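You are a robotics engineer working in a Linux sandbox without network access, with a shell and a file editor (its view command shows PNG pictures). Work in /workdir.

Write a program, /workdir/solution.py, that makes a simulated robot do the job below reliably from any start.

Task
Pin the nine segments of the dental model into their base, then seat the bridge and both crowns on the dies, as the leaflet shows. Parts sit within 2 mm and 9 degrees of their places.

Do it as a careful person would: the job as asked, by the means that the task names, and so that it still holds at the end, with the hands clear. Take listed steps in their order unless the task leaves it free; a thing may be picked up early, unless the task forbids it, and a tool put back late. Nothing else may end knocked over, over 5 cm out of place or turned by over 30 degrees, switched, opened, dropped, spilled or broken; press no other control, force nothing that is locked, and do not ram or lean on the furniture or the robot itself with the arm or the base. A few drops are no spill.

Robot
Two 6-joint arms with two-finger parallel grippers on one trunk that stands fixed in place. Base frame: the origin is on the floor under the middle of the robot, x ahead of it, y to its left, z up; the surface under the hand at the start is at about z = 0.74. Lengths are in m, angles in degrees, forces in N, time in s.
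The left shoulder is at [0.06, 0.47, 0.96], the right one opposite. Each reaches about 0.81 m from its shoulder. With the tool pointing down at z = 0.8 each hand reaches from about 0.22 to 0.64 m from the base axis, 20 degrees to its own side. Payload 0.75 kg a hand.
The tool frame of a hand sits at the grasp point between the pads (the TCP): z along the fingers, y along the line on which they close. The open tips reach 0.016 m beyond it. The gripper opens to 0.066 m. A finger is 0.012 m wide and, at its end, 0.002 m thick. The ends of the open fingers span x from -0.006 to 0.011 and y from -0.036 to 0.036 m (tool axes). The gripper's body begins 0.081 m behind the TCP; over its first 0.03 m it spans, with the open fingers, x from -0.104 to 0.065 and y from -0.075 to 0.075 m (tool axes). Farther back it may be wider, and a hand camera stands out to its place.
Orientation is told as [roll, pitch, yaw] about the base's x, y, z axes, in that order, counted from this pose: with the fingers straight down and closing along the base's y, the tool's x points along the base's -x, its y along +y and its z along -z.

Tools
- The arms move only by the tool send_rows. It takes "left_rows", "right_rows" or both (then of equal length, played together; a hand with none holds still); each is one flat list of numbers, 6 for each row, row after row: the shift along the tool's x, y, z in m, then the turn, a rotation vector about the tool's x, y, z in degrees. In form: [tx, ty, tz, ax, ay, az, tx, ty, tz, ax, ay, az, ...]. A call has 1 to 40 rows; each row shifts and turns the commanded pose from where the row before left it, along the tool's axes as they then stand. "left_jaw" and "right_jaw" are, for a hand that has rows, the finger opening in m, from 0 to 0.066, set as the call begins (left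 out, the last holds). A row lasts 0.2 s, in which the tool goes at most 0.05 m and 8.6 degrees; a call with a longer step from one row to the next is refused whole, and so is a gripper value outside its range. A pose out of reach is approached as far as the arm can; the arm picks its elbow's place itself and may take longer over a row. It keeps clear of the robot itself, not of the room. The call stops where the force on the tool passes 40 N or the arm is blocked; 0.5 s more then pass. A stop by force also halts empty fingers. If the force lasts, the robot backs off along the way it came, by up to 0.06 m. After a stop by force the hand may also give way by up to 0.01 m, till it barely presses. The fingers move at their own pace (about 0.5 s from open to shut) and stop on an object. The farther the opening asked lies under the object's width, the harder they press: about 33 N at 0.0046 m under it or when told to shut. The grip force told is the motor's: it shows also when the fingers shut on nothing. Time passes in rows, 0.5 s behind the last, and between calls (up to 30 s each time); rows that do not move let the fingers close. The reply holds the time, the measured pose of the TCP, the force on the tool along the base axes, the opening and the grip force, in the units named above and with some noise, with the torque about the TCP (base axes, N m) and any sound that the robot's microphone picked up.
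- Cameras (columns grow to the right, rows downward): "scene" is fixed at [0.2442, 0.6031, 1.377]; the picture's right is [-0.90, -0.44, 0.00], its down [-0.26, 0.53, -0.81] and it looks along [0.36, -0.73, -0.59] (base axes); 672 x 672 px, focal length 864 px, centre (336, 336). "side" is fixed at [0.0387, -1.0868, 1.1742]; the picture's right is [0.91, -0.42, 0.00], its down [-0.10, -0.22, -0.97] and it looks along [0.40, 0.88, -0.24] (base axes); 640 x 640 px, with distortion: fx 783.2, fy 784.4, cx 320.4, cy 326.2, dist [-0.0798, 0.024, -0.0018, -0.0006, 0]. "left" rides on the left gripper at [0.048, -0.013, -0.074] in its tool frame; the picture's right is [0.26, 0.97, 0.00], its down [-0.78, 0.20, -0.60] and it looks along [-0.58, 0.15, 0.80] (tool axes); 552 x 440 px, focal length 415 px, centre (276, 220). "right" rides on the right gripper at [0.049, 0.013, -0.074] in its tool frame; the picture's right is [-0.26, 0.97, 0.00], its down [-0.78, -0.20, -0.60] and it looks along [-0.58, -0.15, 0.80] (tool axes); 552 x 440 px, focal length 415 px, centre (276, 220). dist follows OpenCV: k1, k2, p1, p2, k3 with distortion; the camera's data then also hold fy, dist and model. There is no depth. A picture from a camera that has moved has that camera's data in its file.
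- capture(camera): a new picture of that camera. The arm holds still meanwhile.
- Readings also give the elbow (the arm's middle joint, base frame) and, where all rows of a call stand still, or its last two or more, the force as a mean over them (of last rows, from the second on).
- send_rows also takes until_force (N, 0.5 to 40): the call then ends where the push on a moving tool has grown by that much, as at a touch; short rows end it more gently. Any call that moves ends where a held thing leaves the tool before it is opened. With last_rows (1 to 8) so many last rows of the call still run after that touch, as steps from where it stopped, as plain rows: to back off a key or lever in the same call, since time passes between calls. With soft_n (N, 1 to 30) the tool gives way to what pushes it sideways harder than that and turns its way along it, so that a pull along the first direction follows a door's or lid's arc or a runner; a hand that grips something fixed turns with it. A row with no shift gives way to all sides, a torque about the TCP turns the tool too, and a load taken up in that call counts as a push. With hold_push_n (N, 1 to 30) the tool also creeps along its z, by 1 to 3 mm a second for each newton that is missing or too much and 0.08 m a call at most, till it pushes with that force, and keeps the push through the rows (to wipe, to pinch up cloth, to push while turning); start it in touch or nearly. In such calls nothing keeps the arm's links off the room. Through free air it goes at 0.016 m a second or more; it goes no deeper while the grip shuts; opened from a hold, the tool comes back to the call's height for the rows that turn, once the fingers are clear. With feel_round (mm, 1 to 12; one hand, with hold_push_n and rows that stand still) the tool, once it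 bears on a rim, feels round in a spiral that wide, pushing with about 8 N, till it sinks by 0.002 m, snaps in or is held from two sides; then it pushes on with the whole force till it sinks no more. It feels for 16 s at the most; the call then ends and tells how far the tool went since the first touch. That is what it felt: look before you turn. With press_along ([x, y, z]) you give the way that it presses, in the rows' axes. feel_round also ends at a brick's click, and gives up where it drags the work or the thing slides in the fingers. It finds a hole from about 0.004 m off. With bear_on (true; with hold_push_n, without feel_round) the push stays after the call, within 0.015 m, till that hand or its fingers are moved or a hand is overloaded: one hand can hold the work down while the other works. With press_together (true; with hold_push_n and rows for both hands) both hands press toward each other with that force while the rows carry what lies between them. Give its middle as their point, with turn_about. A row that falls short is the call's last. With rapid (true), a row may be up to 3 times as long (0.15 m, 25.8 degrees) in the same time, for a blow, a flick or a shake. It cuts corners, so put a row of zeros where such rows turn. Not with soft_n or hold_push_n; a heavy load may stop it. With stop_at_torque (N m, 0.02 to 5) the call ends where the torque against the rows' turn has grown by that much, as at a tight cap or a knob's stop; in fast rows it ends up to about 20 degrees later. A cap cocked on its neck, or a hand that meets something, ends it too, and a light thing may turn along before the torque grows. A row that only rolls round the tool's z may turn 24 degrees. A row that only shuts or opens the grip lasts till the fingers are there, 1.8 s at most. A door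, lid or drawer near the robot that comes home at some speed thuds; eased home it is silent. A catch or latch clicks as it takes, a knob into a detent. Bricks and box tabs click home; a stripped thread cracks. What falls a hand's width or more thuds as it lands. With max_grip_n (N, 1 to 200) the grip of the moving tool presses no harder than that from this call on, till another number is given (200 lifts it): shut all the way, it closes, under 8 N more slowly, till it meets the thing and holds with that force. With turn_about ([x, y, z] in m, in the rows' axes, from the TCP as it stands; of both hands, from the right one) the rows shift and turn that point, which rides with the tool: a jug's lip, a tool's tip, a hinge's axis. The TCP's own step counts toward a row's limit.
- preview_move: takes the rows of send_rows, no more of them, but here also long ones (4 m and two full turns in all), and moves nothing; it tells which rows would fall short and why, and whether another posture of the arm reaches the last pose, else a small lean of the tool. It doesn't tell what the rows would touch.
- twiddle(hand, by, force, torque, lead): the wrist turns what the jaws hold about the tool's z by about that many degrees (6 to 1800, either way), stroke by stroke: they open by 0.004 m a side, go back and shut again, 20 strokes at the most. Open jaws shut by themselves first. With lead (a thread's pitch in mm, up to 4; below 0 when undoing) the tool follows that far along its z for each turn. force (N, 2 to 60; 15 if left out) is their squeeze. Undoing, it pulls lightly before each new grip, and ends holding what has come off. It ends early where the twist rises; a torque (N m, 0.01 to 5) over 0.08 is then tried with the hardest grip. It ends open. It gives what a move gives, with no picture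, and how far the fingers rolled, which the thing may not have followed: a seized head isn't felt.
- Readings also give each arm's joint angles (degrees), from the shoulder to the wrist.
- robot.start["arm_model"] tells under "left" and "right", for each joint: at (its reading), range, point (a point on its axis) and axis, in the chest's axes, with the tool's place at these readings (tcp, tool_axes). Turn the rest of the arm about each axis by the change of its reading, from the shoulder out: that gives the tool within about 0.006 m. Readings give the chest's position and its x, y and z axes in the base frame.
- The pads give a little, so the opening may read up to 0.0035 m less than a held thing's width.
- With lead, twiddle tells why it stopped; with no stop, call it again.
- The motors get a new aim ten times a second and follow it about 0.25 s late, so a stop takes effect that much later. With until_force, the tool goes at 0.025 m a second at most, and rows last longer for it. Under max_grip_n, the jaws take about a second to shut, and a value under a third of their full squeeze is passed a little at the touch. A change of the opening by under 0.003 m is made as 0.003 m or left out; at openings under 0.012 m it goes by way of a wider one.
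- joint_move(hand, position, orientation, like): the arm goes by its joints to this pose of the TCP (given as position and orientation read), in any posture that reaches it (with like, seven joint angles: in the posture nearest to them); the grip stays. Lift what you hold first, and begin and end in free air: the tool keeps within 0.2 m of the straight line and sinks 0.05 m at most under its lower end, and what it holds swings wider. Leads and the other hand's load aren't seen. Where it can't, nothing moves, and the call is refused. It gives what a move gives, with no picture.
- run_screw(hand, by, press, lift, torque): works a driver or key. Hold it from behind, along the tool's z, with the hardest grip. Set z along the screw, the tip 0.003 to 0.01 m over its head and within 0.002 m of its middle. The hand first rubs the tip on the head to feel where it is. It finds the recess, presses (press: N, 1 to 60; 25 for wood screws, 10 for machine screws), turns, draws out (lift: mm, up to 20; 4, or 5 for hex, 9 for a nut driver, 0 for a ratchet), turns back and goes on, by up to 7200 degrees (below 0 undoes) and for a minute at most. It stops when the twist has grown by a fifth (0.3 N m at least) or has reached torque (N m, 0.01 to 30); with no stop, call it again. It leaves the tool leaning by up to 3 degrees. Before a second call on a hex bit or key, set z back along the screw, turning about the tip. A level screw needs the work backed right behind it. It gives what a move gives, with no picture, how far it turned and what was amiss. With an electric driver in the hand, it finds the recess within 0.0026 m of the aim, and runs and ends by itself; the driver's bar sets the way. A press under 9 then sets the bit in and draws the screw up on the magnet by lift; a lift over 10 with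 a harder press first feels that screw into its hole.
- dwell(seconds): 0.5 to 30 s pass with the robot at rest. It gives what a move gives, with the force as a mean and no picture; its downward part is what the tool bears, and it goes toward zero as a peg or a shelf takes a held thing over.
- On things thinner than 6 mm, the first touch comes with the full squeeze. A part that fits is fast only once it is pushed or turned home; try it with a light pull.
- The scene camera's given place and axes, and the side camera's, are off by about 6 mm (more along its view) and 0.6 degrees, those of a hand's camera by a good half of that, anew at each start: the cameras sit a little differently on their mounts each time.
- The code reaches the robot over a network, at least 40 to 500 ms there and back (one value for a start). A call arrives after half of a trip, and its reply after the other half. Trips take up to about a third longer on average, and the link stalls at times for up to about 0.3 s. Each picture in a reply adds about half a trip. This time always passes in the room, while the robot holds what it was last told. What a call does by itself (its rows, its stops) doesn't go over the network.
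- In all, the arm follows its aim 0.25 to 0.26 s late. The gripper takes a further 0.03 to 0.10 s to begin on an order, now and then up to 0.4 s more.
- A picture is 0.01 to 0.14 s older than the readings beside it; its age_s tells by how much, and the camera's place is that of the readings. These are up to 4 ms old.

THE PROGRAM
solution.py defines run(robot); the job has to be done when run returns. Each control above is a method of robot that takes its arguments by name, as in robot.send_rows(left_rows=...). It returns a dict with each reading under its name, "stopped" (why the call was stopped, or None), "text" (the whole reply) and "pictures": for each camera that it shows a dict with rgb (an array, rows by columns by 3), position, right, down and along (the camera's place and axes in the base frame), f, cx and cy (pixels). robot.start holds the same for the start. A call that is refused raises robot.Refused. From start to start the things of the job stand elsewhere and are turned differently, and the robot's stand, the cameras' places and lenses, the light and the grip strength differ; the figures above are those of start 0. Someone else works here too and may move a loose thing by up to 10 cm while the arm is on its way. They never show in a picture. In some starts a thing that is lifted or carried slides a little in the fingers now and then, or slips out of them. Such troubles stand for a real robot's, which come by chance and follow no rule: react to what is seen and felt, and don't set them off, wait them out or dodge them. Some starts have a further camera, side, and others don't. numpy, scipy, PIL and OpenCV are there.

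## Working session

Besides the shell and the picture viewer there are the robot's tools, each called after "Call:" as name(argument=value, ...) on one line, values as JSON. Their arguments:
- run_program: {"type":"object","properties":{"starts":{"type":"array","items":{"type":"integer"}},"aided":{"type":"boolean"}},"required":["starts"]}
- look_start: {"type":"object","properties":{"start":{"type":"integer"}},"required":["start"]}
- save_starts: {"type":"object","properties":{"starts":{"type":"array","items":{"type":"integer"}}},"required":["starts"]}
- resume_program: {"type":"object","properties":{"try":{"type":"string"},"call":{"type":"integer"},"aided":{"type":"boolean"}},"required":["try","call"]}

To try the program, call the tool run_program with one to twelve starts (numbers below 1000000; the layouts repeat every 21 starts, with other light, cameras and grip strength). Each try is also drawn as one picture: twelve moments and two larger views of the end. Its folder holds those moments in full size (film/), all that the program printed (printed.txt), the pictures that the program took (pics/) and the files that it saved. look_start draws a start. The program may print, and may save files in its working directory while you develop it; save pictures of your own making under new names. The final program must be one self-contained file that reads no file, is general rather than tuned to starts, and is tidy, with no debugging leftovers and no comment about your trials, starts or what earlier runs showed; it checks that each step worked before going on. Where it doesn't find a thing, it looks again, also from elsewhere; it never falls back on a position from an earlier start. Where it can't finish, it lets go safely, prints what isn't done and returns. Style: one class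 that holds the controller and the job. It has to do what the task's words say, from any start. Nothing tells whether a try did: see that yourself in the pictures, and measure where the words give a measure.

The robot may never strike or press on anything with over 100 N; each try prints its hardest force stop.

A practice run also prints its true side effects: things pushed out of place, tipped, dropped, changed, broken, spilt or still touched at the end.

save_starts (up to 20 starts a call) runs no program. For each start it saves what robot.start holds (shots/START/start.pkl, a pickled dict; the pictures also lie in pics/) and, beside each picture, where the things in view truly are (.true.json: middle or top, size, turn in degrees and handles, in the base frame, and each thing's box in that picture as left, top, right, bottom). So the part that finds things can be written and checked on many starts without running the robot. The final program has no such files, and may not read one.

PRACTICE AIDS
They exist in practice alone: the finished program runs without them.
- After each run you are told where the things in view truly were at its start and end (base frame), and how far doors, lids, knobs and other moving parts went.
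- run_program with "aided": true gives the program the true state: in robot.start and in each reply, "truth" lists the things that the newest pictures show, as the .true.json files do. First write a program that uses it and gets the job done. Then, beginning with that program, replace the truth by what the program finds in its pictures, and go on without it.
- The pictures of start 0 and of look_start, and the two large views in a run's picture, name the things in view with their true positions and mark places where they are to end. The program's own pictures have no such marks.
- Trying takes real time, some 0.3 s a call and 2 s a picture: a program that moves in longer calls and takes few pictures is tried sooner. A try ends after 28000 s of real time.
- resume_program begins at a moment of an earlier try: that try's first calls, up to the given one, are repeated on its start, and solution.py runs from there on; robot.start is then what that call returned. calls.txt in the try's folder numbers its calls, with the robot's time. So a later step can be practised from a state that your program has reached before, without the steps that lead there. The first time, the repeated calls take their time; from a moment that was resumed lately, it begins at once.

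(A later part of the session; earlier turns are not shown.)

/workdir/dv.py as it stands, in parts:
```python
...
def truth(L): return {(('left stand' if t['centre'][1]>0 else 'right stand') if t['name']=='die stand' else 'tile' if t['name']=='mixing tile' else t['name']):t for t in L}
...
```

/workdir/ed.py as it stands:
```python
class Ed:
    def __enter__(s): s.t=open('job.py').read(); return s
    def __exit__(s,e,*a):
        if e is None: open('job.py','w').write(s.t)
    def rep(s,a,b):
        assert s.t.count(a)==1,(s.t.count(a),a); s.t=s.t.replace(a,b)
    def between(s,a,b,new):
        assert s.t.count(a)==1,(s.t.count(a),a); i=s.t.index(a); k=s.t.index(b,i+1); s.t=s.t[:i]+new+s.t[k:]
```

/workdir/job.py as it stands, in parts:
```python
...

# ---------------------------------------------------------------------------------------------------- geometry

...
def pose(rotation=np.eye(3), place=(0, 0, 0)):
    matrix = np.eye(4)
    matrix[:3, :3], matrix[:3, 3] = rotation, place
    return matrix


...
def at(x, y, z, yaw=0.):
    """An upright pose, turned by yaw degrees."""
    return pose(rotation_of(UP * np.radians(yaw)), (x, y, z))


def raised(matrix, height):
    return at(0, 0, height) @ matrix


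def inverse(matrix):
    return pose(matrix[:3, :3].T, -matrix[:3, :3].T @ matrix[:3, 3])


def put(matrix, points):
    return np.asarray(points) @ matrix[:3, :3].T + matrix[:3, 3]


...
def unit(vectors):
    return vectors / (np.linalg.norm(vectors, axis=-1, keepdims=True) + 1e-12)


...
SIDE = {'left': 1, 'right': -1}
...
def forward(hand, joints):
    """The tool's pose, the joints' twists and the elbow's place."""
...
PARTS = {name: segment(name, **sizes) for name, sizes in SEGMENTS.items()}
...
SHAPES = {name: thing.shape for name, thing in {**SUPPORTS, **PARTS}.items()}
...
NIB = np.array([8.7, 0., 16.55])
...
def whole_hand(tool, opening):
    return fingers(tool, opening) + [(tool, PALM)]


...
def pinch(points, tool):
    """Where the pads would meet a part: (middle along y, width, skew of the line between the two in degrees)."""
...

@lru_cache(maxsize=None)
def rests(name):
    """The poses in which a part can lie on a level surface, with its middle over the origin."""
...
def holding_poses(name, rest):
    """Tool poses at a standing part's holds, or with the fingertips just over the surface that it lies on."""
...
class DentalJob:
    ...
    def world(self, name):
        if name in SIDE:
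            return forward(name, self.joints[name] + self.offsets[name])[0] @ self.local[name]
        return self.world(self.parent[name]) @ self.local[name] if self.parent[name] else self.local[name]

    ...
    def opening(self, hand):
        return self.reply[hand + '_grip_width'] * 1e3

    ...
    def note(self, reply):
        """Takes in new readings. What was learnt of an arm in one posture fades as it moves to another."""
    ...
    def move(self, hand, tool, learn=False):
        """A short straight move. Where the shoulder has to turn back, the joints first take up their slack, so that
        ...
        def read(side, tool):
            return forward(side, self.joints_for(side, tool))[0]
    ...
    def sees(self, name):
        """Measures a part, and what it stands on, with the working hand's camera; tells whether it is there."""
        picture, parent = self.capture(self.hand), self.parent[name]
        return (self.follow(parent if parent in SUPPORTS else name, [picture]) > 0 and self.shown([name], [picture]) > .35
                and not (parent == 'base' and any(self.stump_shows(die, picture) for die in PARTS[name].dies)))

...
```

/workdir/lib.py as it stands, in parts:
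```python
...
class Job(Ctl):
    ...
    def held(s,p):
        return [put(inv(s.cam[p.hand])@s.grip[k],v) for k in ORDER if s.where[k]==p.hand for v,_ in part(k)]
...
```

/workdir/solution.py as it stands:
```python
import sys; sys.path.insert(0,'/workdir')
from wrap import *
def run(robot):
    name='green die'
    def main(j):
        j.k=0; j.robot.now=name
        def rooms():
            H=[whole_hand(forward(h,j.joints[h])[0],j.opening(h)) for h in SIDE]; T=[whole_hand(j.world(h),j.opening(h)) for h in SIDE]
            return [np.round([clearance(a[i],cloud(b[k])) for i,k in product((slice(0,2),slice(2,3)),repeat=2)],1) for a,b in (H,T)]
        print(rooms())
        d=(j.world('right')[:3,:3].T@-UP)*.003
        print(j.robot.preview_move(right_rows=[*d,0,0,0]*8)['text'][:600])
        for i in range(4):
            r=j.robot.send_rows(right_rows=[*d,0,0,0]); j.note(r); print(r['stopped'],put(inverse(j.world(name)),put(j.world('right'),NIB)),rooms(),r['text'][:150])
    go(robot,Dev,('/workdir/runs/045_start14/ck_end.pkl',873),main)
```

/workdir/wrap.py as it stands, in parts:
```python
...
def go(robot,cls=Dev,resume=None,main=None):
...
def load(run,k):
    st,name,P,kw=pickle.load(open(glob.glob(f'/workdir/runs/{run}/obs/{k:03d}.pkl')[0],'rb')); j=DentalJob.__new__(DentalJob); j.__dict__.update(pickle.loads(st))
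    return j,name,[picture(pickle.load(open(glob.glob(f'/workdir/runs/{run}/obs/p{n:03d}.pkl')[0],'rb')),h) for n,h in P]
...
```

```bash
cd /workdir; python - <<'E'
t=open('solution.py').read()
t=t[:t.index("        print(j.robot.preview")]+'''        for i in range(12):
            e=put(j.world(name),[.9,0,17])-put(j.world('right'),NIB); d=j.world('right')[:3,:3].T@(unit(e)*min(3,np.linalg.norm(e))*1e-3)
            r=j.robot.send_rows(right_rows=[*d,0,0,0]); j.note(r); print(r['stopped'],put(inverse(j.world(name)),put(j.world('right'),NIB)),rooms(),[k for k in r if not k.startswith(('left','right','chest'))],r['text'].split('chest axes')[-1][55:200])
            if np.linalg.norm(e)<2: break
        j.sees(name)
        for h in (1,3,6,9,12,15,20):
            try: j.move('right',raised(j.world(name)@at(.9,0,17)@pose(j.world(name)[:3,:3].T@j.world('right')[:3,:3])@at(*-NIB),h)); print('ok',h,rooms()); break
            except Trouble as t: print(h,t)
    go(robot,Dev,('/workdir/runs/046_start14/ck_end.pkl',878),main)
'''
open('solution.py','w').write(t)
E
tail -1 runs/046_start14/calls.txt
```

```text
878 1106.2 s send_rows
```

Call:
resume_program(try="046_start14", call=878, aided=true)

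```text
start 14: the program ran to its end; ended at 1114 s after 9 calls; force stops 0; side effects: dm green is still touched; picture: runs/047_start14/film.png
truly, at the start (base frame, m): front teeth segment middle [0.433, 0.151, 0.768], turned -85.0 degrees; canine segment middle [0.434, 0.105, 0.768], turned -85.0 degrees; premolar segment middle [0.452, -0.143, 0.768], turned -63.0 degrees; blue die middle [0.502, -0.24, 0.767], turned -63.0 degrees; green die middle [0.437, 0.07, 0.767], turned -85.0 degrees; purple die middle [0.468, -0.175, 0.767], turned -63.0 degrees; bare ridge segment middle [0.518, -0.27, 0.763], turned -63.0 degrees; red die middle [0.425, 0.2, 0.767], turned -85.0 degrees; back molar segment middle [0.485, -0.207, 0.767], turned -63.0 degrees; gold crown middle [0.596, -0.201, 0.75], turned -78.0 degrees; white crown middle [0.614, -0.289, 0.75], turned -78.0 degrees; silver bridge middle [0.606, -0.244, 0.75], turned 12.0 degrees; die stand middle [0.431, 0.135, 0.751], turned -85.0 degrees; die stand middle [0.485, -0.206, 0.751], turned -63.0 degrees; mixing tile middle [0.605, -0.245, 0.743], turned -78.0 degrees; leaflet middle [0.768, 0.02, 0.873], turned -86.0 degrees
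truly, at the end (base frame, m): front teeth segment middle [0.517, -0.033, 0.79], turned -75.0 degrees; canine segment middle [0.523, -0.015, 0.79], turned -143.0 degrees; premolar segment middle [0.533, -0.009, 0.79], turned -160.0 degrees; blue die middle [0.546, -0.005, 0.789], turned -168.0 degrees; green die middle [0.335, -0.094, 0.932], turned -31.0 degrees; purple die middle [0.53, -0.05, 0.789], turned -27.0 degrees; bare ridge segment middle [0.537, -0.053, 0.786], turned -19.0 degrees; red die middle [0.546, -0.056, 0.789], turned -12.0 degrees; back molar segment middle [0.484, -0.207, 0.767], turned -63.0 degrees; gold crown middle [0.596, -0.201, 0.75], turned -78.0 degrees; white crown middle [0.614, -0.289, 0.75], turned -78.0 degrees; silver bridge middle [0.606, -0.244, 0.75], turned 12.0 degrees; die stand middle [0.484, -0.207, 0.751], turned -63.0 degrees; die stand middle [0.43, 0.136, 0.751], turned -85.0 degrees; mixing tile middle [0.605, -0.245, 0.743], turned -78.0 degrees; leaflet middle [0.768, 0.02, 0.873], turned -86.0 degrees
ok 6 [array([ 3.7, 45.3, 72.4, 58.4]), array([13.6, 52.3, 59. , 44.1])] cpu 2
```

```bash
cd /workdir; cat runs/047_start14/full.txt | cut -c1-330
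```

```text
[array([ 5.3, 47.4, 73.3, 57.1]), array([19.3, 52.3, 58.1, 43.1])]
None [ 0.19  2.36 27.02] [array([ 4.2, 46. , 72.3, 56.5]), array([17. , 52.2, 57.5, 43.2])] ['stopped', 'text', 't', 'truth', 'pictures'] 
None [-0.13  1.48 23.28] [array([ 2.6, 43.7, 70.7, 55.6]), array([13.3, 50.6, 56.9, 42.9])] ['stopped', 'text', 't', 'truth', 'pictures'] 
None [-0.48  0.19 19.12] [array([ 1.2, 41.5, 69.1, 54.8]), array([10. , 48.1, 56.4, 42.4])] ['stopped', 'text', 't', 'truth', 'pictures'] 
None [ 0.9  -0.1  18.25] [array([ 1.6, 41.1, 69. , 54.9]), array([ 9.2, 49.1, 56.5, 43.4])] ['stopped', 'text', 't', 'truth', 'pictures'] 
None [ 1.22  0.38 17.73] [array([ 1.4, 41.2, 68.5, 54.7]), array([ 8.7, 49.2, 56.1, 43.1])] ['stopped', 'text', 't', 'truth', 'pictures'] 
  o1 c884r green FAIL 0.30/117 [0. 0. 0.] [0. 0. 0.] 0.2s
  o2 c884r green FAIL 0.34/121 [0. 0. 0.] [0. 0. 0.] 0.2s
  o3 c884r green 0.90/124 [-1.2 -4.1 -0.2] [-7.2 -0.4  0.6] 0.3s
   shown green 0.90/124
1 a move was refused (it found no way there; nothing moved)
3 a move was refused (it found no way there; nothing moved)
    m887 r [2.  0.9 1. ] 0.7
ok 6 [array([ 3.7, 45.3, 72.4, 58.4]), array([13.6, 52.3, 59. , 44.1])]
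```

```bash
cd /workdir; python - <<'E'
t=open('solution.py').read()
t=t[:t.index("        for i in range(12)")]+'''        C=j.command['right']; L=whole_hand(forward('left',j.joints['left'])[0],j.opening('left'))
        tips=[put(p,[4,0,10]) for p,_ in L[:2]]; mine=[put(p,[4,0,10]) for p,_ in whole_hand(C,j.opening('right'))[:2]]
        for v in [a-b for a in tips for b in mine]+[put(L[2][0],[0,0,-100])-mine[0]]:
            d=C[:3,:3].T@v/8e3; print(v,j.robot.preview_move(right_rows=[*d,0,0,0]*8)['text'][:300])
    go(robot,Dev,('/workdir/runs/047_start14/ck_end.pkl',887),main)
'''
open('solution.py','w').write(t)
E
tail -1 runs/047_start14/calls.txt
```

```text
885 1114.2 s joint_move
```

Call:
resume_program(try="047_start14", call=885, aided=true)

```text
start 14: the program ran to its end; ended at 1114 s after 5 calls; force stops 0; side effects: dm green is still touched; picture: runs/048_start14/film.png
truly, at the start (base frame, m): front teeth segment middle [0.433, 0.151, 0.768], turned -85.0 degrees; canine segment middle [0.434, 0.105, 0.768], turned -85.0 degrees; premolar segment middle [0.452, -0.143, 0.768], turned -63.0 degrees; blue die middle [0.502, -0.24, 0.767], turned -63.0 degrees; green die middle [0.437, 0.07, 0.767], turned -85.0 degrees; purple die middle [0.468, -0.175, 0.767], turned -63.0 degrees; bare ridge segment middle [0.518, -0.27, 0.763], turned -63.0 degrees; red die middle [0.425, 0.2, 0.767], turned -85.0 degrees; back molar segment middle [0.485, -0.207, 0.767], turned -63.0 degrees; gold crown middle [0.596, -0.201, 0.75], turned -78.0 degrees; white crown middle [0.614, -0.289, 0.75], turned -78.0 degrees; silver bridge middle [0.606, -0.244, 0.75], turned 12.0 degrees; die stand middle [0.431, 0.135, 0.751],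 turned -85.0 degrees; die stand middle [0.485, -0.206, 0.751], turned -63.0 degrees; mixing tile middle [0.605, -0.245, 0.743], turned -78.0 degrees; leaflet middle [0.768, 0.02, 0.873], turned -86.0 degrees
truly, at the end (base frame, m): front teeth segment middle [0.517, -0.033, 0.79], turned -75.0 degrees; canine segment middle [0.523, -0.015, 0.79], turned -143.0 degrees; premolar segment middle [0.533, -0.009, 0.79], turned -160.0 degrees; blue die middle [0.546, -0.005, 0.789], turned -168.0 degrees; green die middle [0.335, -0.094, 0.932], turned -31.0 degrees; purple die middle [0.53, -0.05, 0.789], turned -27.0 degrees; bare ridge segment middle [0.537, -0.053, 0.786], turned -19.0 degrees; red die middle [0.546, -0.056, 0.789], turned -12.0 degrees; back molar segment middle [0.484, -0.207, 0.767], turned -63.0 degrees; gold crown middle [0.596, -0.201, 0.75], turned -78.0 degrees; white crown middle [0.614, -0.289, 0.75], turned -78.0 degrees; silver bridge middle [0.606, -0.244, 0.75], turned 12.0 degrees; die stand middle [0.484, -0.207, 0.751], turned -63.0 degrees; die stand middle [0.43, 0.136, 0.751], turned -85.0 degrees; mixing tile middle [0.605, -0.245, 0.743], turned -78.0 degrees; leaflet middle [0.768, 0.02, 0.873], turned -86.0 degrees
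7, 8 (row 5: the arm is stretched; short by 0.003 m and 0.0 degrees; no clear posture reaches the last pose from here) cpu 1
```

```bash
cd /workdir; cat runs/048_start14/full.txt | cut -c1-400
```

```text
[array([ 3.7, 45.3, 72.4, 58.4]), array([13.6, 52.3, 59. , 44.1])]
[ 25.77  22.69 -29.94] every row is in reach
[ 19.21   2.45 -32.26] every row is in reach
[ 16.14  28.37 -29.3 ] every row is in reach
[  9.58   8.13 -31.62] every row is in reach
[ 71.87 115.92 -66.4 ] right hand would fall short: row 5, 6, 7, 8 (row 5: the arm is stretched; short by 0.003 m and 0.0 degrees; no clear posture reaches the last pose from here)
```

```bash
cd /workdir; python - <<'E'
from wrap import *
C=pickle.load(open('runs/044_start14/calls.pkl','rb'))
print([n for n,*_ in C if 1100<n<1110])
for n,k,kw,r in C:
    if 1102<n<1108 and k=='joint_move':
        print(n,kw['position'],np.round(kw['like']),r['left_position'])
E
grep -n "lay " runs/044_start14/full.txt; python - <<'E'
import json
from dv import *
s=pickle.load(open('/workdir/shots/14/start.pkl','rb')); print([ (a['range'],np.round(a['point'],3).tolist()) for a in s['arm_model']['right']['joints']] if 'joints' in s['arm_model']['right'] else s['arm_model']['right'].keys())
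E
```

```text
[1101, 1102, 1103, 1104, 1106, 1107, 1108, 1109]
1103 [0.3745, -0.2222, 0.8665] [ 56.  13.   0. 128. -73.  41. -20.] [0.5464, 0.0904, 0.8605]
1104 [0.2919, -0.1846, 0.8535] [ 64.   6.   0. 140. -86.  26. -64.] [0.5464, 0.0904, 0.8605]
1107 [0.348, -0.2371, 0.8589] [ 53.   5.   0. 139. -84.  26. -65.] [0.5464, 0.0904, 0.8605]
41:   lay 14.713327071304896 2 [330.    60.   746.61] 20.743091364114253
107:   lay 15.090898042883595 2 [ 420.   -420.    746.61] 43.5021389708717
198:   lay 8.448001673164654 1 [ 300.  -180.   746.4] -38.75267501690868
202:   lay 7.534384088011221 1 [ 390.  -300.   746.4] -38.29574107662946
259:   lay 6.187065782019366 1 [ 390.  -420.   746.4] 49.237608746322095
dict_keys(['at', 'range', 'point', 'axis', 'slides', 'tcp', 'tool_axes'])
```

View /workdir/start0/pics/000_side.png

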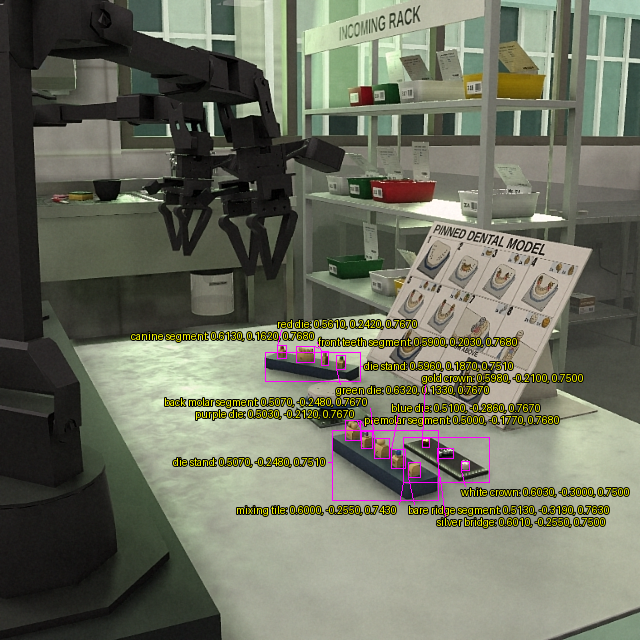

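```bash
cd /workdir; python - <<'E'
from dv import *
s=pickle.load(open('/workdir/shots/14/start.pkl','rb')); print(s['arm_model']['right']['range'])
mx={}
for f in glob.glob('runs/04[02]_*/calls.pkl'):
    C=pickle.load(open(f,'rb')); J=np.array([r[h+'_joint angles'] for n,k,kw,r in C if 'left_joint angles' in r for h in SIDE]); print(f[5:16],J.min(0),J.max(0))
E
python - <<'E'
from ed import *
with Ed() as e:
    e.between('''@lru_cache(maxsize=None)
def grips(name, rest):''','''# ------------''','''def unsteadiness(points, tool, width, lying):
    """A part that gets narrower by turning or sliding in the fingers will do so."""
    nib = put(tool, NIB)
    turns = [at(*nib, turn) @ at(*-nib) @ tool for turn in ((-12, 0, 12) if lying else (-24, 24))]
    slides = ((-2, -2.5), (2, -2.5), (0, 1)) if lying else ((0, 0),)
    widths = [pinch(points, turned @ at(x, 0, z))[1] for turned, (x, z) in product(turns, slides)]
    return 4 * max(width - min(widths) - .35, 0) + (2 * np.ptp(widths[3:6]) if lying else np.hypot(*nib[:2]) / 10)


@lru_cache(maxsize=None)
def grips(name, rest):
    """The firm grips on a part in a rest: their cost, the tool's pose in the part's axes, and the width held."""
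    lying = np.eye(4) if rest is None else rests(name)[rest]
    points, found = put(lying, SHAPES[name].points), []
    for tool in holding_poses(name, rest):
        middle, width, skew = pinch(points, tool)
        if width > 2 and skew < 20:
            cost = (max(skew, pinch(points, raised(tool, -.7))[2]) / 8) ** 2 + unsteadiness(points, tool, width, rest is not None)
            if cost < 9:
                found.append(SimpleNamespace(cost=cost, tool=inverse(lying) @ tool @ at(0, middle, 0), width=width))
    return found


''')
E
cat > t8.py <<'E'
from dv import *
for name in sys.argv[1:]:
    name=[p for p in PARTS if p.startswith(name)][0]
    for r,R in enumerate(rests(name)):
        t=time.time(); G=grips(name,r); cl={}
        for g in sorted(G,key=lambda g:g.cost):
            y=g.tool[:3,1]; k=(round(g.width),'xyz'[np.abs(y).argmax()]); cl.setdefault(k,[]).append(g)
        print(name[:6],r,R[2,:3],len(G),'%.0fs'%(time.time()-t),'; '.join('%s%d c%.1f n%d'%(k[1],k[0],v[0].cost,sum(g.cost<3 for g in v)) for k,v in cl.items() if v[0].cost<5))
E
python t8.py green purple bare canine premolar back front gold silver
```

```text
[[-175.0, 175.0], [-104.0, 70.0], [0.0, 0.0], [2.0, 178.0], [-175.0, 175.0], [-105.0, 126.0], [-175.0, 175.0]]
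040_start16 [   8.6    4.6    0.    38.8  -50.1   14.1 -162.4] [ 60.8  64.    0.  126.8 146.2  99.5 132. ]
042_start26 [  19.5   -2.     0.    38.2  -96.    21.1 -138.4] [ 58.   63.1   0.  124.2  67.4  99.6 143. ]
040_start17 [  16.1    1.1    0.    37.8  -47.7   27.  -121.9] [ 57.   60.5   0.  109.6  55.1 100.  126.8]
040_start11 [  25.2    1.5    0.    39.   -66.6   18.9 -106.4] [ 54.8  59.    0.  104.8  63.1  99.7 129.1]
040_start14 [  15.9    8.2    0.    42.8  -45.9   15.4 -136.2] [ 57.7  59.7   0.  114.5  99.   99.9 117.7]
040_start18 [   7.9   -5.1    0.    32.6  -59.6   21.7 -134.1] [ 56.   64.8   0.  112.7  54.4 100.2 129.9]
042_start22 [   7.1    0.1    0.    30.9  -53.6   23.4 -124.4] [ 56.6  64.    0.  103.7  67.  100.  142.4]
040_start40 [   8.2    1.3    0.    40.   -65.    21.5 -137.6] [ 63.8  64.    0.  113.2  74.6  99.1 137. ]
042_start23 [   7.2    8.3    0.    34.5  -48.1   18.3 -129.7] [ 53.6  63.7   0.  100.5  58.8  99.9 137.7]
040_start20 [  13.8   10.6    0.    39.   -63.5   18.4 -120.6] [ 55.6  61.5   0.  104.4  70.3  99.7 133.4]
040_start9/ [   7.6    1.     0.    33.5  -80.3   19.  -134.6] [ 58.4  65.5   0.  113.   72.7 100.  126.4]
042_start24 [   6.3    3.5    0.    37.9  -48.8   20.9 -136.7] [ 64.7  62.9   0.  105.2  62.3 100.2 134.5]
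green  0 [-1.   -0.06  0.  ] 132 1s y13 c1.1 n9; y14 c1.6 n10; y12 c3.2 n0; z29 c4.8 n0
green  1 [ 1.   -0.06  0.  ] 148 1s y13 c1.1 n9; y14 c1.6 n10; y12 c3.1 n0; y6 c3.4 n0; y10 c4.4 n0; z28 c4.8 n0
green  2 [0. 1. 0.] 150 1s x13 c0.7 n56; x12 c1.3 n22; x18 c2.7 n1; x11 c2.8 n1; z22 c3.6 n0; x6 c4.4 n0
green  3 [ 0. -1.  0.] 150 1s x12 c0.8 n82; x13 c1.2 n8; x11 c1.5 n6; z22 c3.8 n0; z30 c4.0 n0; x6 c4.1 n0
green  4 [ 0.54 -0.64 -0.55] 221 1s x18 c1.0 n33; x17 c2.2 n40; y19 c4.1 n0; y18 c4.6 n0; y20 c4.7 n0
green  5 [ 0.  0. -1.] 66 0s y13 c0.7 n14; x13 c1.1 n7; x12 c1.1 n9; y12 c1.4 n2; y17 c2.9 n4; x17 c3.0 n1
purple 0 [ 1.   -0.08  0.  ] 140 2s y13 c0.6 n22; y14 c0.7 n17; y17 c2.8 n2; z17 c4.4 n0
purple 1 [-1.   -0.07  0.  ] 141 2s y13 c0.5 n29; y14 c0.8 n14; y17 c2.8 n2; z17 c4.5 n0
purple 2 [0. 1. 0.] 161 1s x7 c0.3 n35; x8 c0.9 n43; x6 c1.3 n6; x4 c4.8 n0
purple 3 [ 0. -1.  0.] 124 1s x7 c1.2 n73; x6 c1.6 n24; z30 c3.5 n0
purple 4 [ 0.  0. -1.] 82 0s y13 c0.7 n10; y12 c1.4 n6; x7 c1.5 n11; x8 c1.5 n5; y14 c2.5 n14
bare r 0 [-1.   -0.05  0.  ] 149 1s y13 c0.2 n32; y14 c0.2 n21; z18 c3.7 n0; y17 c3.7 n0; z26 c3.7 n0
bare r 1 [ 1.   -0.04  0.  ] 144 1s y13 c0.2 n39; y14 c0.2 n21; z18 c3.7 n0; z26 c3.8 n0; y17 c3.8 n0
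bare r 2 [-0.  1.  0.] 85 1s x7 c0.6 n42; x6 c2.1 n14; x5 c2.3 n2
bare r 3 [-0. -1.  0.] 120 1s x7 c1.0 n31; x6 c1.1 n33
bare r 4 [ 0.  0. -1.] 56 0s y14 c0.2 n11; y13 c0.4 n5; x7 c1.1 n8; y15 c2.1 n8; x6 c2.4 n4
canine 0 [ 1.   -0.09  0.02] 104 2s y13 c0.8 n32; y7 c1.0 n2; y14 c1.1 n6; y12 c4.9 n0
canine 1 [-0.99 -0.11  0.02] 101 2s y7 c1.0 n2; y13 c1.1 n16; y14 c1.1 n17; y17 c4.5 n0
canine 2 [-0.  1.  0.] 156 2s x7 c0.0 n38; x8 c0.5 n31; x5 c2.4 n1; x6 c3.5 n0
canine 3 [-0. -1.  0.] 165 2s x7 c0.2 n89; x6 c2.6 n1; z33 c3.4 n0; x8 c4.7 n0
canine 4 [ 0.  0. -1.] 86 0s x7 c0.5 n13; x8 c0.9 n2; y11 c1.4 n2; y12 c1.5 n12; y13 c1.7 n10; y14 c3.5 n0
premol 0 [0.06 1.   0.  ] 525 5s x15 c0.1 n44; x16 c1.0 n21; z32 c1.2 n22; x14 c1.4 n8; z33 c1.8 n17; z34 c3.6 n0; z31 c4.2 n0
premol 1 [-0. -1.  0.] 548 4s x15 c0.0 n208; z32 c1.1 n15; x14 c1.4 n40; z33 c1.9 n21; z25 c3.3 n0; z34 c3.8 n0; x16 c4.2 n0; z31 c4.5 n0
premol 2 [-0.99 -0.13  0.01] 125 3s z24 c2.7 n2; z33 c3.7 n0
premol 3 [ 0.99 -0.11  0.02] 151 3s z33 c1.0 n3; z24 c2.4 n1; y14 c4.9 n0
premol 4 [ 0.01  0.   -1.  ] 140 1s x15 c0.5 n22; y13 c2.2 n11; y12 c2.3 n5; y18 c3.5 n0; x16 c3.8 n0; y19 c4.0 n0
back m 0 [0.04 1.   0.  ] 263 2s x10 c1.3 n2; z31 c1.6 n9; x16 c1.7 n14; z32 c2.0 n13; x17 c2.1 n4; x14 c2.2 n1; z22 c2.6 n2; z33 c3.2 n0; x15 c3.6 n0; x11 c4.2 n0
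back m 1 [ 0. -1.  0.] 239 2s x15 c1.0 n65; x10 c1.1 n2; x16 c1.2 n34; z31 c1.6 n6; z32 c1.8 n14; z33 c3.2 n0; x22 c3.7 n0; x21 c3.7 n0; x11 c4.3 n0
back m 2 [ 1.   -0.08  0.  ] 137 2s y10 c1.5 n4; z33 c1.6 n4; y11 c1.8 n3; y14 c2.0 n8; z24 c3.6 n0; y12 c4.6 n0
back m 3 [-1.   -0.08 -0.  ] 134 2s y10 c1.2 n8; y9 c1.5 n2; y14 c2.2 n7; z32 c2.7 n11
back m 4 [-0.74 -0.06 -0.67] 131 1s z26 c3.1 n0; z25 c3.8 n0; y12 c3.9 n0; y14 c3.9 n0
back m 5 [ 0.  0. -1.] 65 0s x16 c1.6 n8; y13 c1.7 n9; x15 c1.7 n4; y12 c1.7 n5; x18 c4.3 n0; y18 c4.3 n0; y19 c4.4 n0; x19 c4.4 n0
front  0 [-0.15  0.92 -0.36] 673 6s z25 c0.8 n2; z24 c1.2 n24; x41 c1.7 n28; x40 c3.4 n0; x39 c3.7 n0; x42 c4.4 n0
front  1 [ 0.16  0.91 -0.37] 907 8s x39 c0.1 n3; z24 c1.4 n9; x41 c1.6 n94; x40 c1.6 n75; z28 c2.5 n3; x42 c2.6 n6; x38 c3.5 n0; x33 c4.5 n0
front  2 [-0.16  0.99  0.  ] 871 9s z28 c0.5 n12; z27 c1.2 n1; z31 c1.4 n20; z30 c2.1 n9; z23 c2.4 n18; x41 c2.5 n9; x40 c2.5 n24; x37 c2.7 n1; x39 c2.8 n1; z39 c2.9 n7; z40 c3.2 n0; x31 c3.4 n0; z37 c3.4 n0; z42 c3.5 n0; z41 c3.8 n0; x38 c4.6 n0
front  3 [0.18 0.98 0.  ] 991 8s x41 c1.5 n108; x40 c1.5 n123; x32 c1.8 n1; x39 c1.9 n21; z23 c1.9 n18; z39 c2.2 n2; x38 c2.3 n3; z40 c2.3 n20; z30 c2.4 n15; z42 c2.7 n3; z41 c3.1 n0; z27 c3.2 n0; x35 c3.7 n0; z28 c4.0 n0; z26 c4.3 n0; x36 c4.3 n0; x42 c4.6 n0
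front  4 [-0.02 -1.    0.  ] 799 8s x33 c0.3 n2; x39 c0.6 n2; x42 c0.6 n70; x41 c1.2 n92; z28 c1.2 n2; x40 c1.6 n30; z31 c1.9 n10; x43 c2.3 n2; z41 c2.5 n6; z43 c3.2 n0; z24 c3.2 n0; z23 c4.0 n0; z42 c4.4 n0; z27 c4.5 n0; z22 c4.7 n0; x37 c4.7 n0
front  5 [-0.03 -0.95 -0.31] 580 7s x42 c0.4 n24; x41 c1.1 n73; x40 c1.5 n20; x39 c1.6 n2; x38 c2.4 n3; x37 c2.7 n1; z24 c3.3 n0; z27 c3.9 n0; x36 c4.1 n0
front  6 [-0.04  0.62  0.78] 204 4s x41 c4.7 n0; y16 c4.9 n0
front  7 [-0.   -0.01 -1.  ] 22 0s x13 c3.8 n0; y13 c3.9 n0
gold c 0 [0. 0. 1.] 168 0s x10 c0.4 n36; y10 c0.4 n36
gold c 1 [ 0.  0. -1.] 192 0s x10 c0.0 n64; y10 c0.0 n64
gold c 2 [-0.92 -0.38 -0.03] 328 1s y10 c0.1 n34; z8 c0.8 n30; z11 c1.7 n42; z12 c2.8 n2; y11 c3.3 n0
gold c 3 [ 0.92 -0.38 -0.03] 328 1s y10 c0.1 n34; z8 c0.8 n30; z11 c1.7 n42; z12 c2.8 n2; y11 c3.3 n0
gold c 4 [ 0.71  0.71 -0.03] 328 1s x10 c0.1 n34; z8 c0.8 n30; z11 c1.7 n42; z12 c2.8 n2; y10 c3.2 n0; x11 c3.3 n0; y11 c3.3 n0
gold c 5 [ 0.    1.   -0.03] 328 1s x10 c0.1 n34; z8 c0.8 n24; x11 c1.7 n42; x12 c2.8 n2
gold c 6 [ 1.    0.   -0.03] 328 1s y10 c0.1 n34; z8 c0.8 n24; y11 c1.7 n42; y12 c2.8 n2
gold c 7 [-0.71 -0.71 -0.03] 328 1s y10 c0.1 n34; z8 c0.8 n30; z11 c1.7 n42; z12 c2.8 n2; x10 c3.2 n0; x11 c3.3 n0; y11 c3.3 n0
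gold c 8 [-0.38  0.92 -0.03] 328 1s x10 c0.1 n34; z8 c0.8 n30; z11 c1.7 n42; z12 c2.8 n2; x11 c3.3 n0
gold c 9 [-0.71  0.71 -0.03] 328 1s x10 c0.1 n34; z8 c0.8 n30; z11 c1.7 n42; z12 c2.8 n2; y10 c3.2 n0; y11 c3.3 n0; x11 c3.3 n0
gold c 10 [-1.    0.   -0.03] 328 1s y10 c0.1 n34; z8 c0.8 n24; y11 c1.7 n42; y12 c2.8 n2
gold c 11 [-0.92  0.38 -0.03] 328 1s y10 c0.1 n34; z8 c0.8 n30; z11 c1.7 n42; z12 c2.8 n2; y11 c3.3 n0
gold c 12 [ 0.71 -0.71 -0.03] 328 1s x10 c0.1 n34; z8 c0.8 n30; z11 c1.7 n42; z12 c2.8 n2; y10 c3.2 n0; x11 c3.3 n0; y11 c3.3 n0
gold c 13 [ 0.38 -0.92 -0.03] 328 1s x10 c0.1 n34; z8 c0.8 n30; z11 c1.7 n42; z12 c2.8 n2; x11 c3.3 n0
gold c 14 [ 0.   -1.   -0.03] 328 1s x10 c0.1 n34; z8 c0.8 n24; x11 c1.7 n42; x12 c2.8 n2
gold c 15 [-0.38 -0.92 -0.03] 328 1s x10 c0.1 n34; z8 c0.8 n30; z11 c1.7 n42; z12 c2.8 n2; x11 c3.3 n0
gold c 16 [ 0.38  0.92 -0.03] 328 1s x10 c0.1 n34; z8 c0.8 n30; z11 c1.7 n42; z12 c2.8 n2; x11 c3.3 n0
gold c 17 [ 0.92  0.38 -0.03] 328 1s y10 c0.1 n34; z8 c0.8 n30; z11 c1.7 n42; z12 c2.8 n2; y11 c3.3 n0
silver 0 [0. 0. 1.] 66 0s y7 c0.0 n5; y10 c0.7 n14; x25 c1.1 n4; x26 c3.9 n0
silver 1 [ 0.01  0.   -1.  ] 115 0s y7 c0.0 n12; y10 c0.2 n40; x25 c1.3 n9; x26 c4.4 n0
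silver 2 [ 0.08  1.   -0.03] 218 1s z8 c0.1 n64; x25 c0.7 n43; x26 c3.6 n0; z11 c4.3 n0
silver 3 [ 0.08 -1.   -0.03] 210 1s z8 c0.2 n65; x25 c0.7 n43; x26 c3.6 n0
silver 4 [-0.97  0.   -0.25] 310 1s y10 c0.2 n38; y9 c1.3 n22; y11 c3.4 n0
```

```bash
cd /workdir; python - <<'E'
from wrap import *
for run in ('045','046','047'):
  for n,k,kw,r in pickle.load(open(f'runs/{run}_start14/calls.pkl','rb')):
    t=truth(r.get('truth') or []).get('green die')
    if n>865: print(n,k,r.get('left_position'),r.get('left_orientation'),r.get('left_joint angles'),r.get('left_grip_width'),t and t['centre'],kw.get('hand',''))
E
```

```text
866 joint_move [0.3392, -0.0612, 0.9191] [-99.5, -60.4, -29.0] [43.0, 60.1, 0.0, 61.0, 96.9, 87.6, -92.3] 0.0117 [0.315, -0.077, 0.902] left
867 joint_move [0.3623, -0.0698, 0.9451] [-169.7, -68.5, 50.1] [43.8, 63.5, 0.0, 60.5, 115.7, 90.1, -122.7] 0.0117 [0.338, -0.09, 0.932] left
868 dwell [0.3625, -0.0699, 0.9455] [-170.0, -68.4, 50.3] [43.9, 63.5, 0.0, 60.4, 115.8, 90.1, -122.8] 0.0117 [0.338, -0.09, 0.933] 
869 capture None None None None [0.338, -0.09, 0.933] 
870 capture None None None None [0.338, -0.09, 0.933] 
871 joint_move [0.3624, -0.07, 0.9451] [-170.8, -68.3, 51.3] [43.9, 63.6, 0.0, 60.4, 115.9, 90.2, -123.2] 0.0117 [0.338, -0.09, 0.932] right
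872 dwell [0.3623, -0.0701, 0.9451] [-170.8, -68.3, 51.3] [43.9, 63.6, 0.0, 60.3, 115.9, 90.2, -123.2] 0.0117 [0.338, -0.09, 0.932] 
873 capture None None None None [0.338, -0.09, 0.932] 
874 preview_move None None None None [0.336, -0.094, 0.932] 
875 send_rows [0.3621, -0.0701, 0.9441] [-170.8, -68.1, 51.0] [43.9, 64.0, 0.0, 59.9, 115.9, 90.4, -123.0] 0.0112 [0.335, -0.094, 0.932] 
876 send_rows [0.362, -0.0702, 0.9441] [-170.9, -68.1, 51.0] [43.9, 64.0, 0.0, 59.9, 115.9, 90.5, -123.0] 0.0112 [0.335, -0.094, 0.932] 
877 send_rows [0.3619, -0.0702, 0.9441] [-170.9, -68.1, 51.0] [43.9, 64.0, 0.0, 59.9, 115.9, 90.5, -123.0] 0.0112 [0.335, -0.094, 0.932] 
878 send_rows [0.3618, -0.0703, 0.9441] [-170.9, -68.1, 51.1] [43.9, 64.0, 0.0, 59.9, 115.9, 90.5, -123.0] 0.0112 [0.335, -0.094, 0.932] 
879 send_rows [0.3617, -0.0703, 0.9442] [-170.9, -68.1, 51.1] [44.0, 64.0, 0.0, 59.9, 115.9, 90.5, -123.0] 0.0112 [0.335, -0.094, 0.932] 
880 send_rows [0.3616, -0.0704, 0.9442] [-171.0, -68.1, 51.1] [44.0, 64.0, 0.0, 59.9, 115.9, 90.5, -123.0] 0.0112 [0.335, -0.094, 0.932] 
881 send_rows [0.3615, -0.0704, 0.9442] [-171.0, -68.1, 51.1] [44.0, 64.0, 0.0, 59.8, 115.9, 90.5, -123.0] 0.0112 [0.335, -0.094, 0.932] 
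882 send_rows [0.3614, -0.0705, 0.9442] [-171.0, -68.1, 51.1] [44.0, 64.0, 0.0, 59.8, 116.0, 90.5, -123.0] 0.0112 [0.335, -0.094, 0.932] 
883 send_rows [0.3614, -0.0705, 0.9442] [-171.0, -68.1, 51.1] [44.0, 64.1, 0.0, 59.8, 116.0, 90.5, -123.0] 0.0112 [0.335, -0.094, 0.932] 
884 capture None None None None [0.335, -0.094, 0.932] 
887 joint_move [0.3612, -0.0706, 0.9441] [-171.1, -68.1, 51.1] [44.0, 64.1, 0.0, 59.8, 116.0, 90.5, -123.1] 0.0112 [0.335, -0.094, 0.932] right
```

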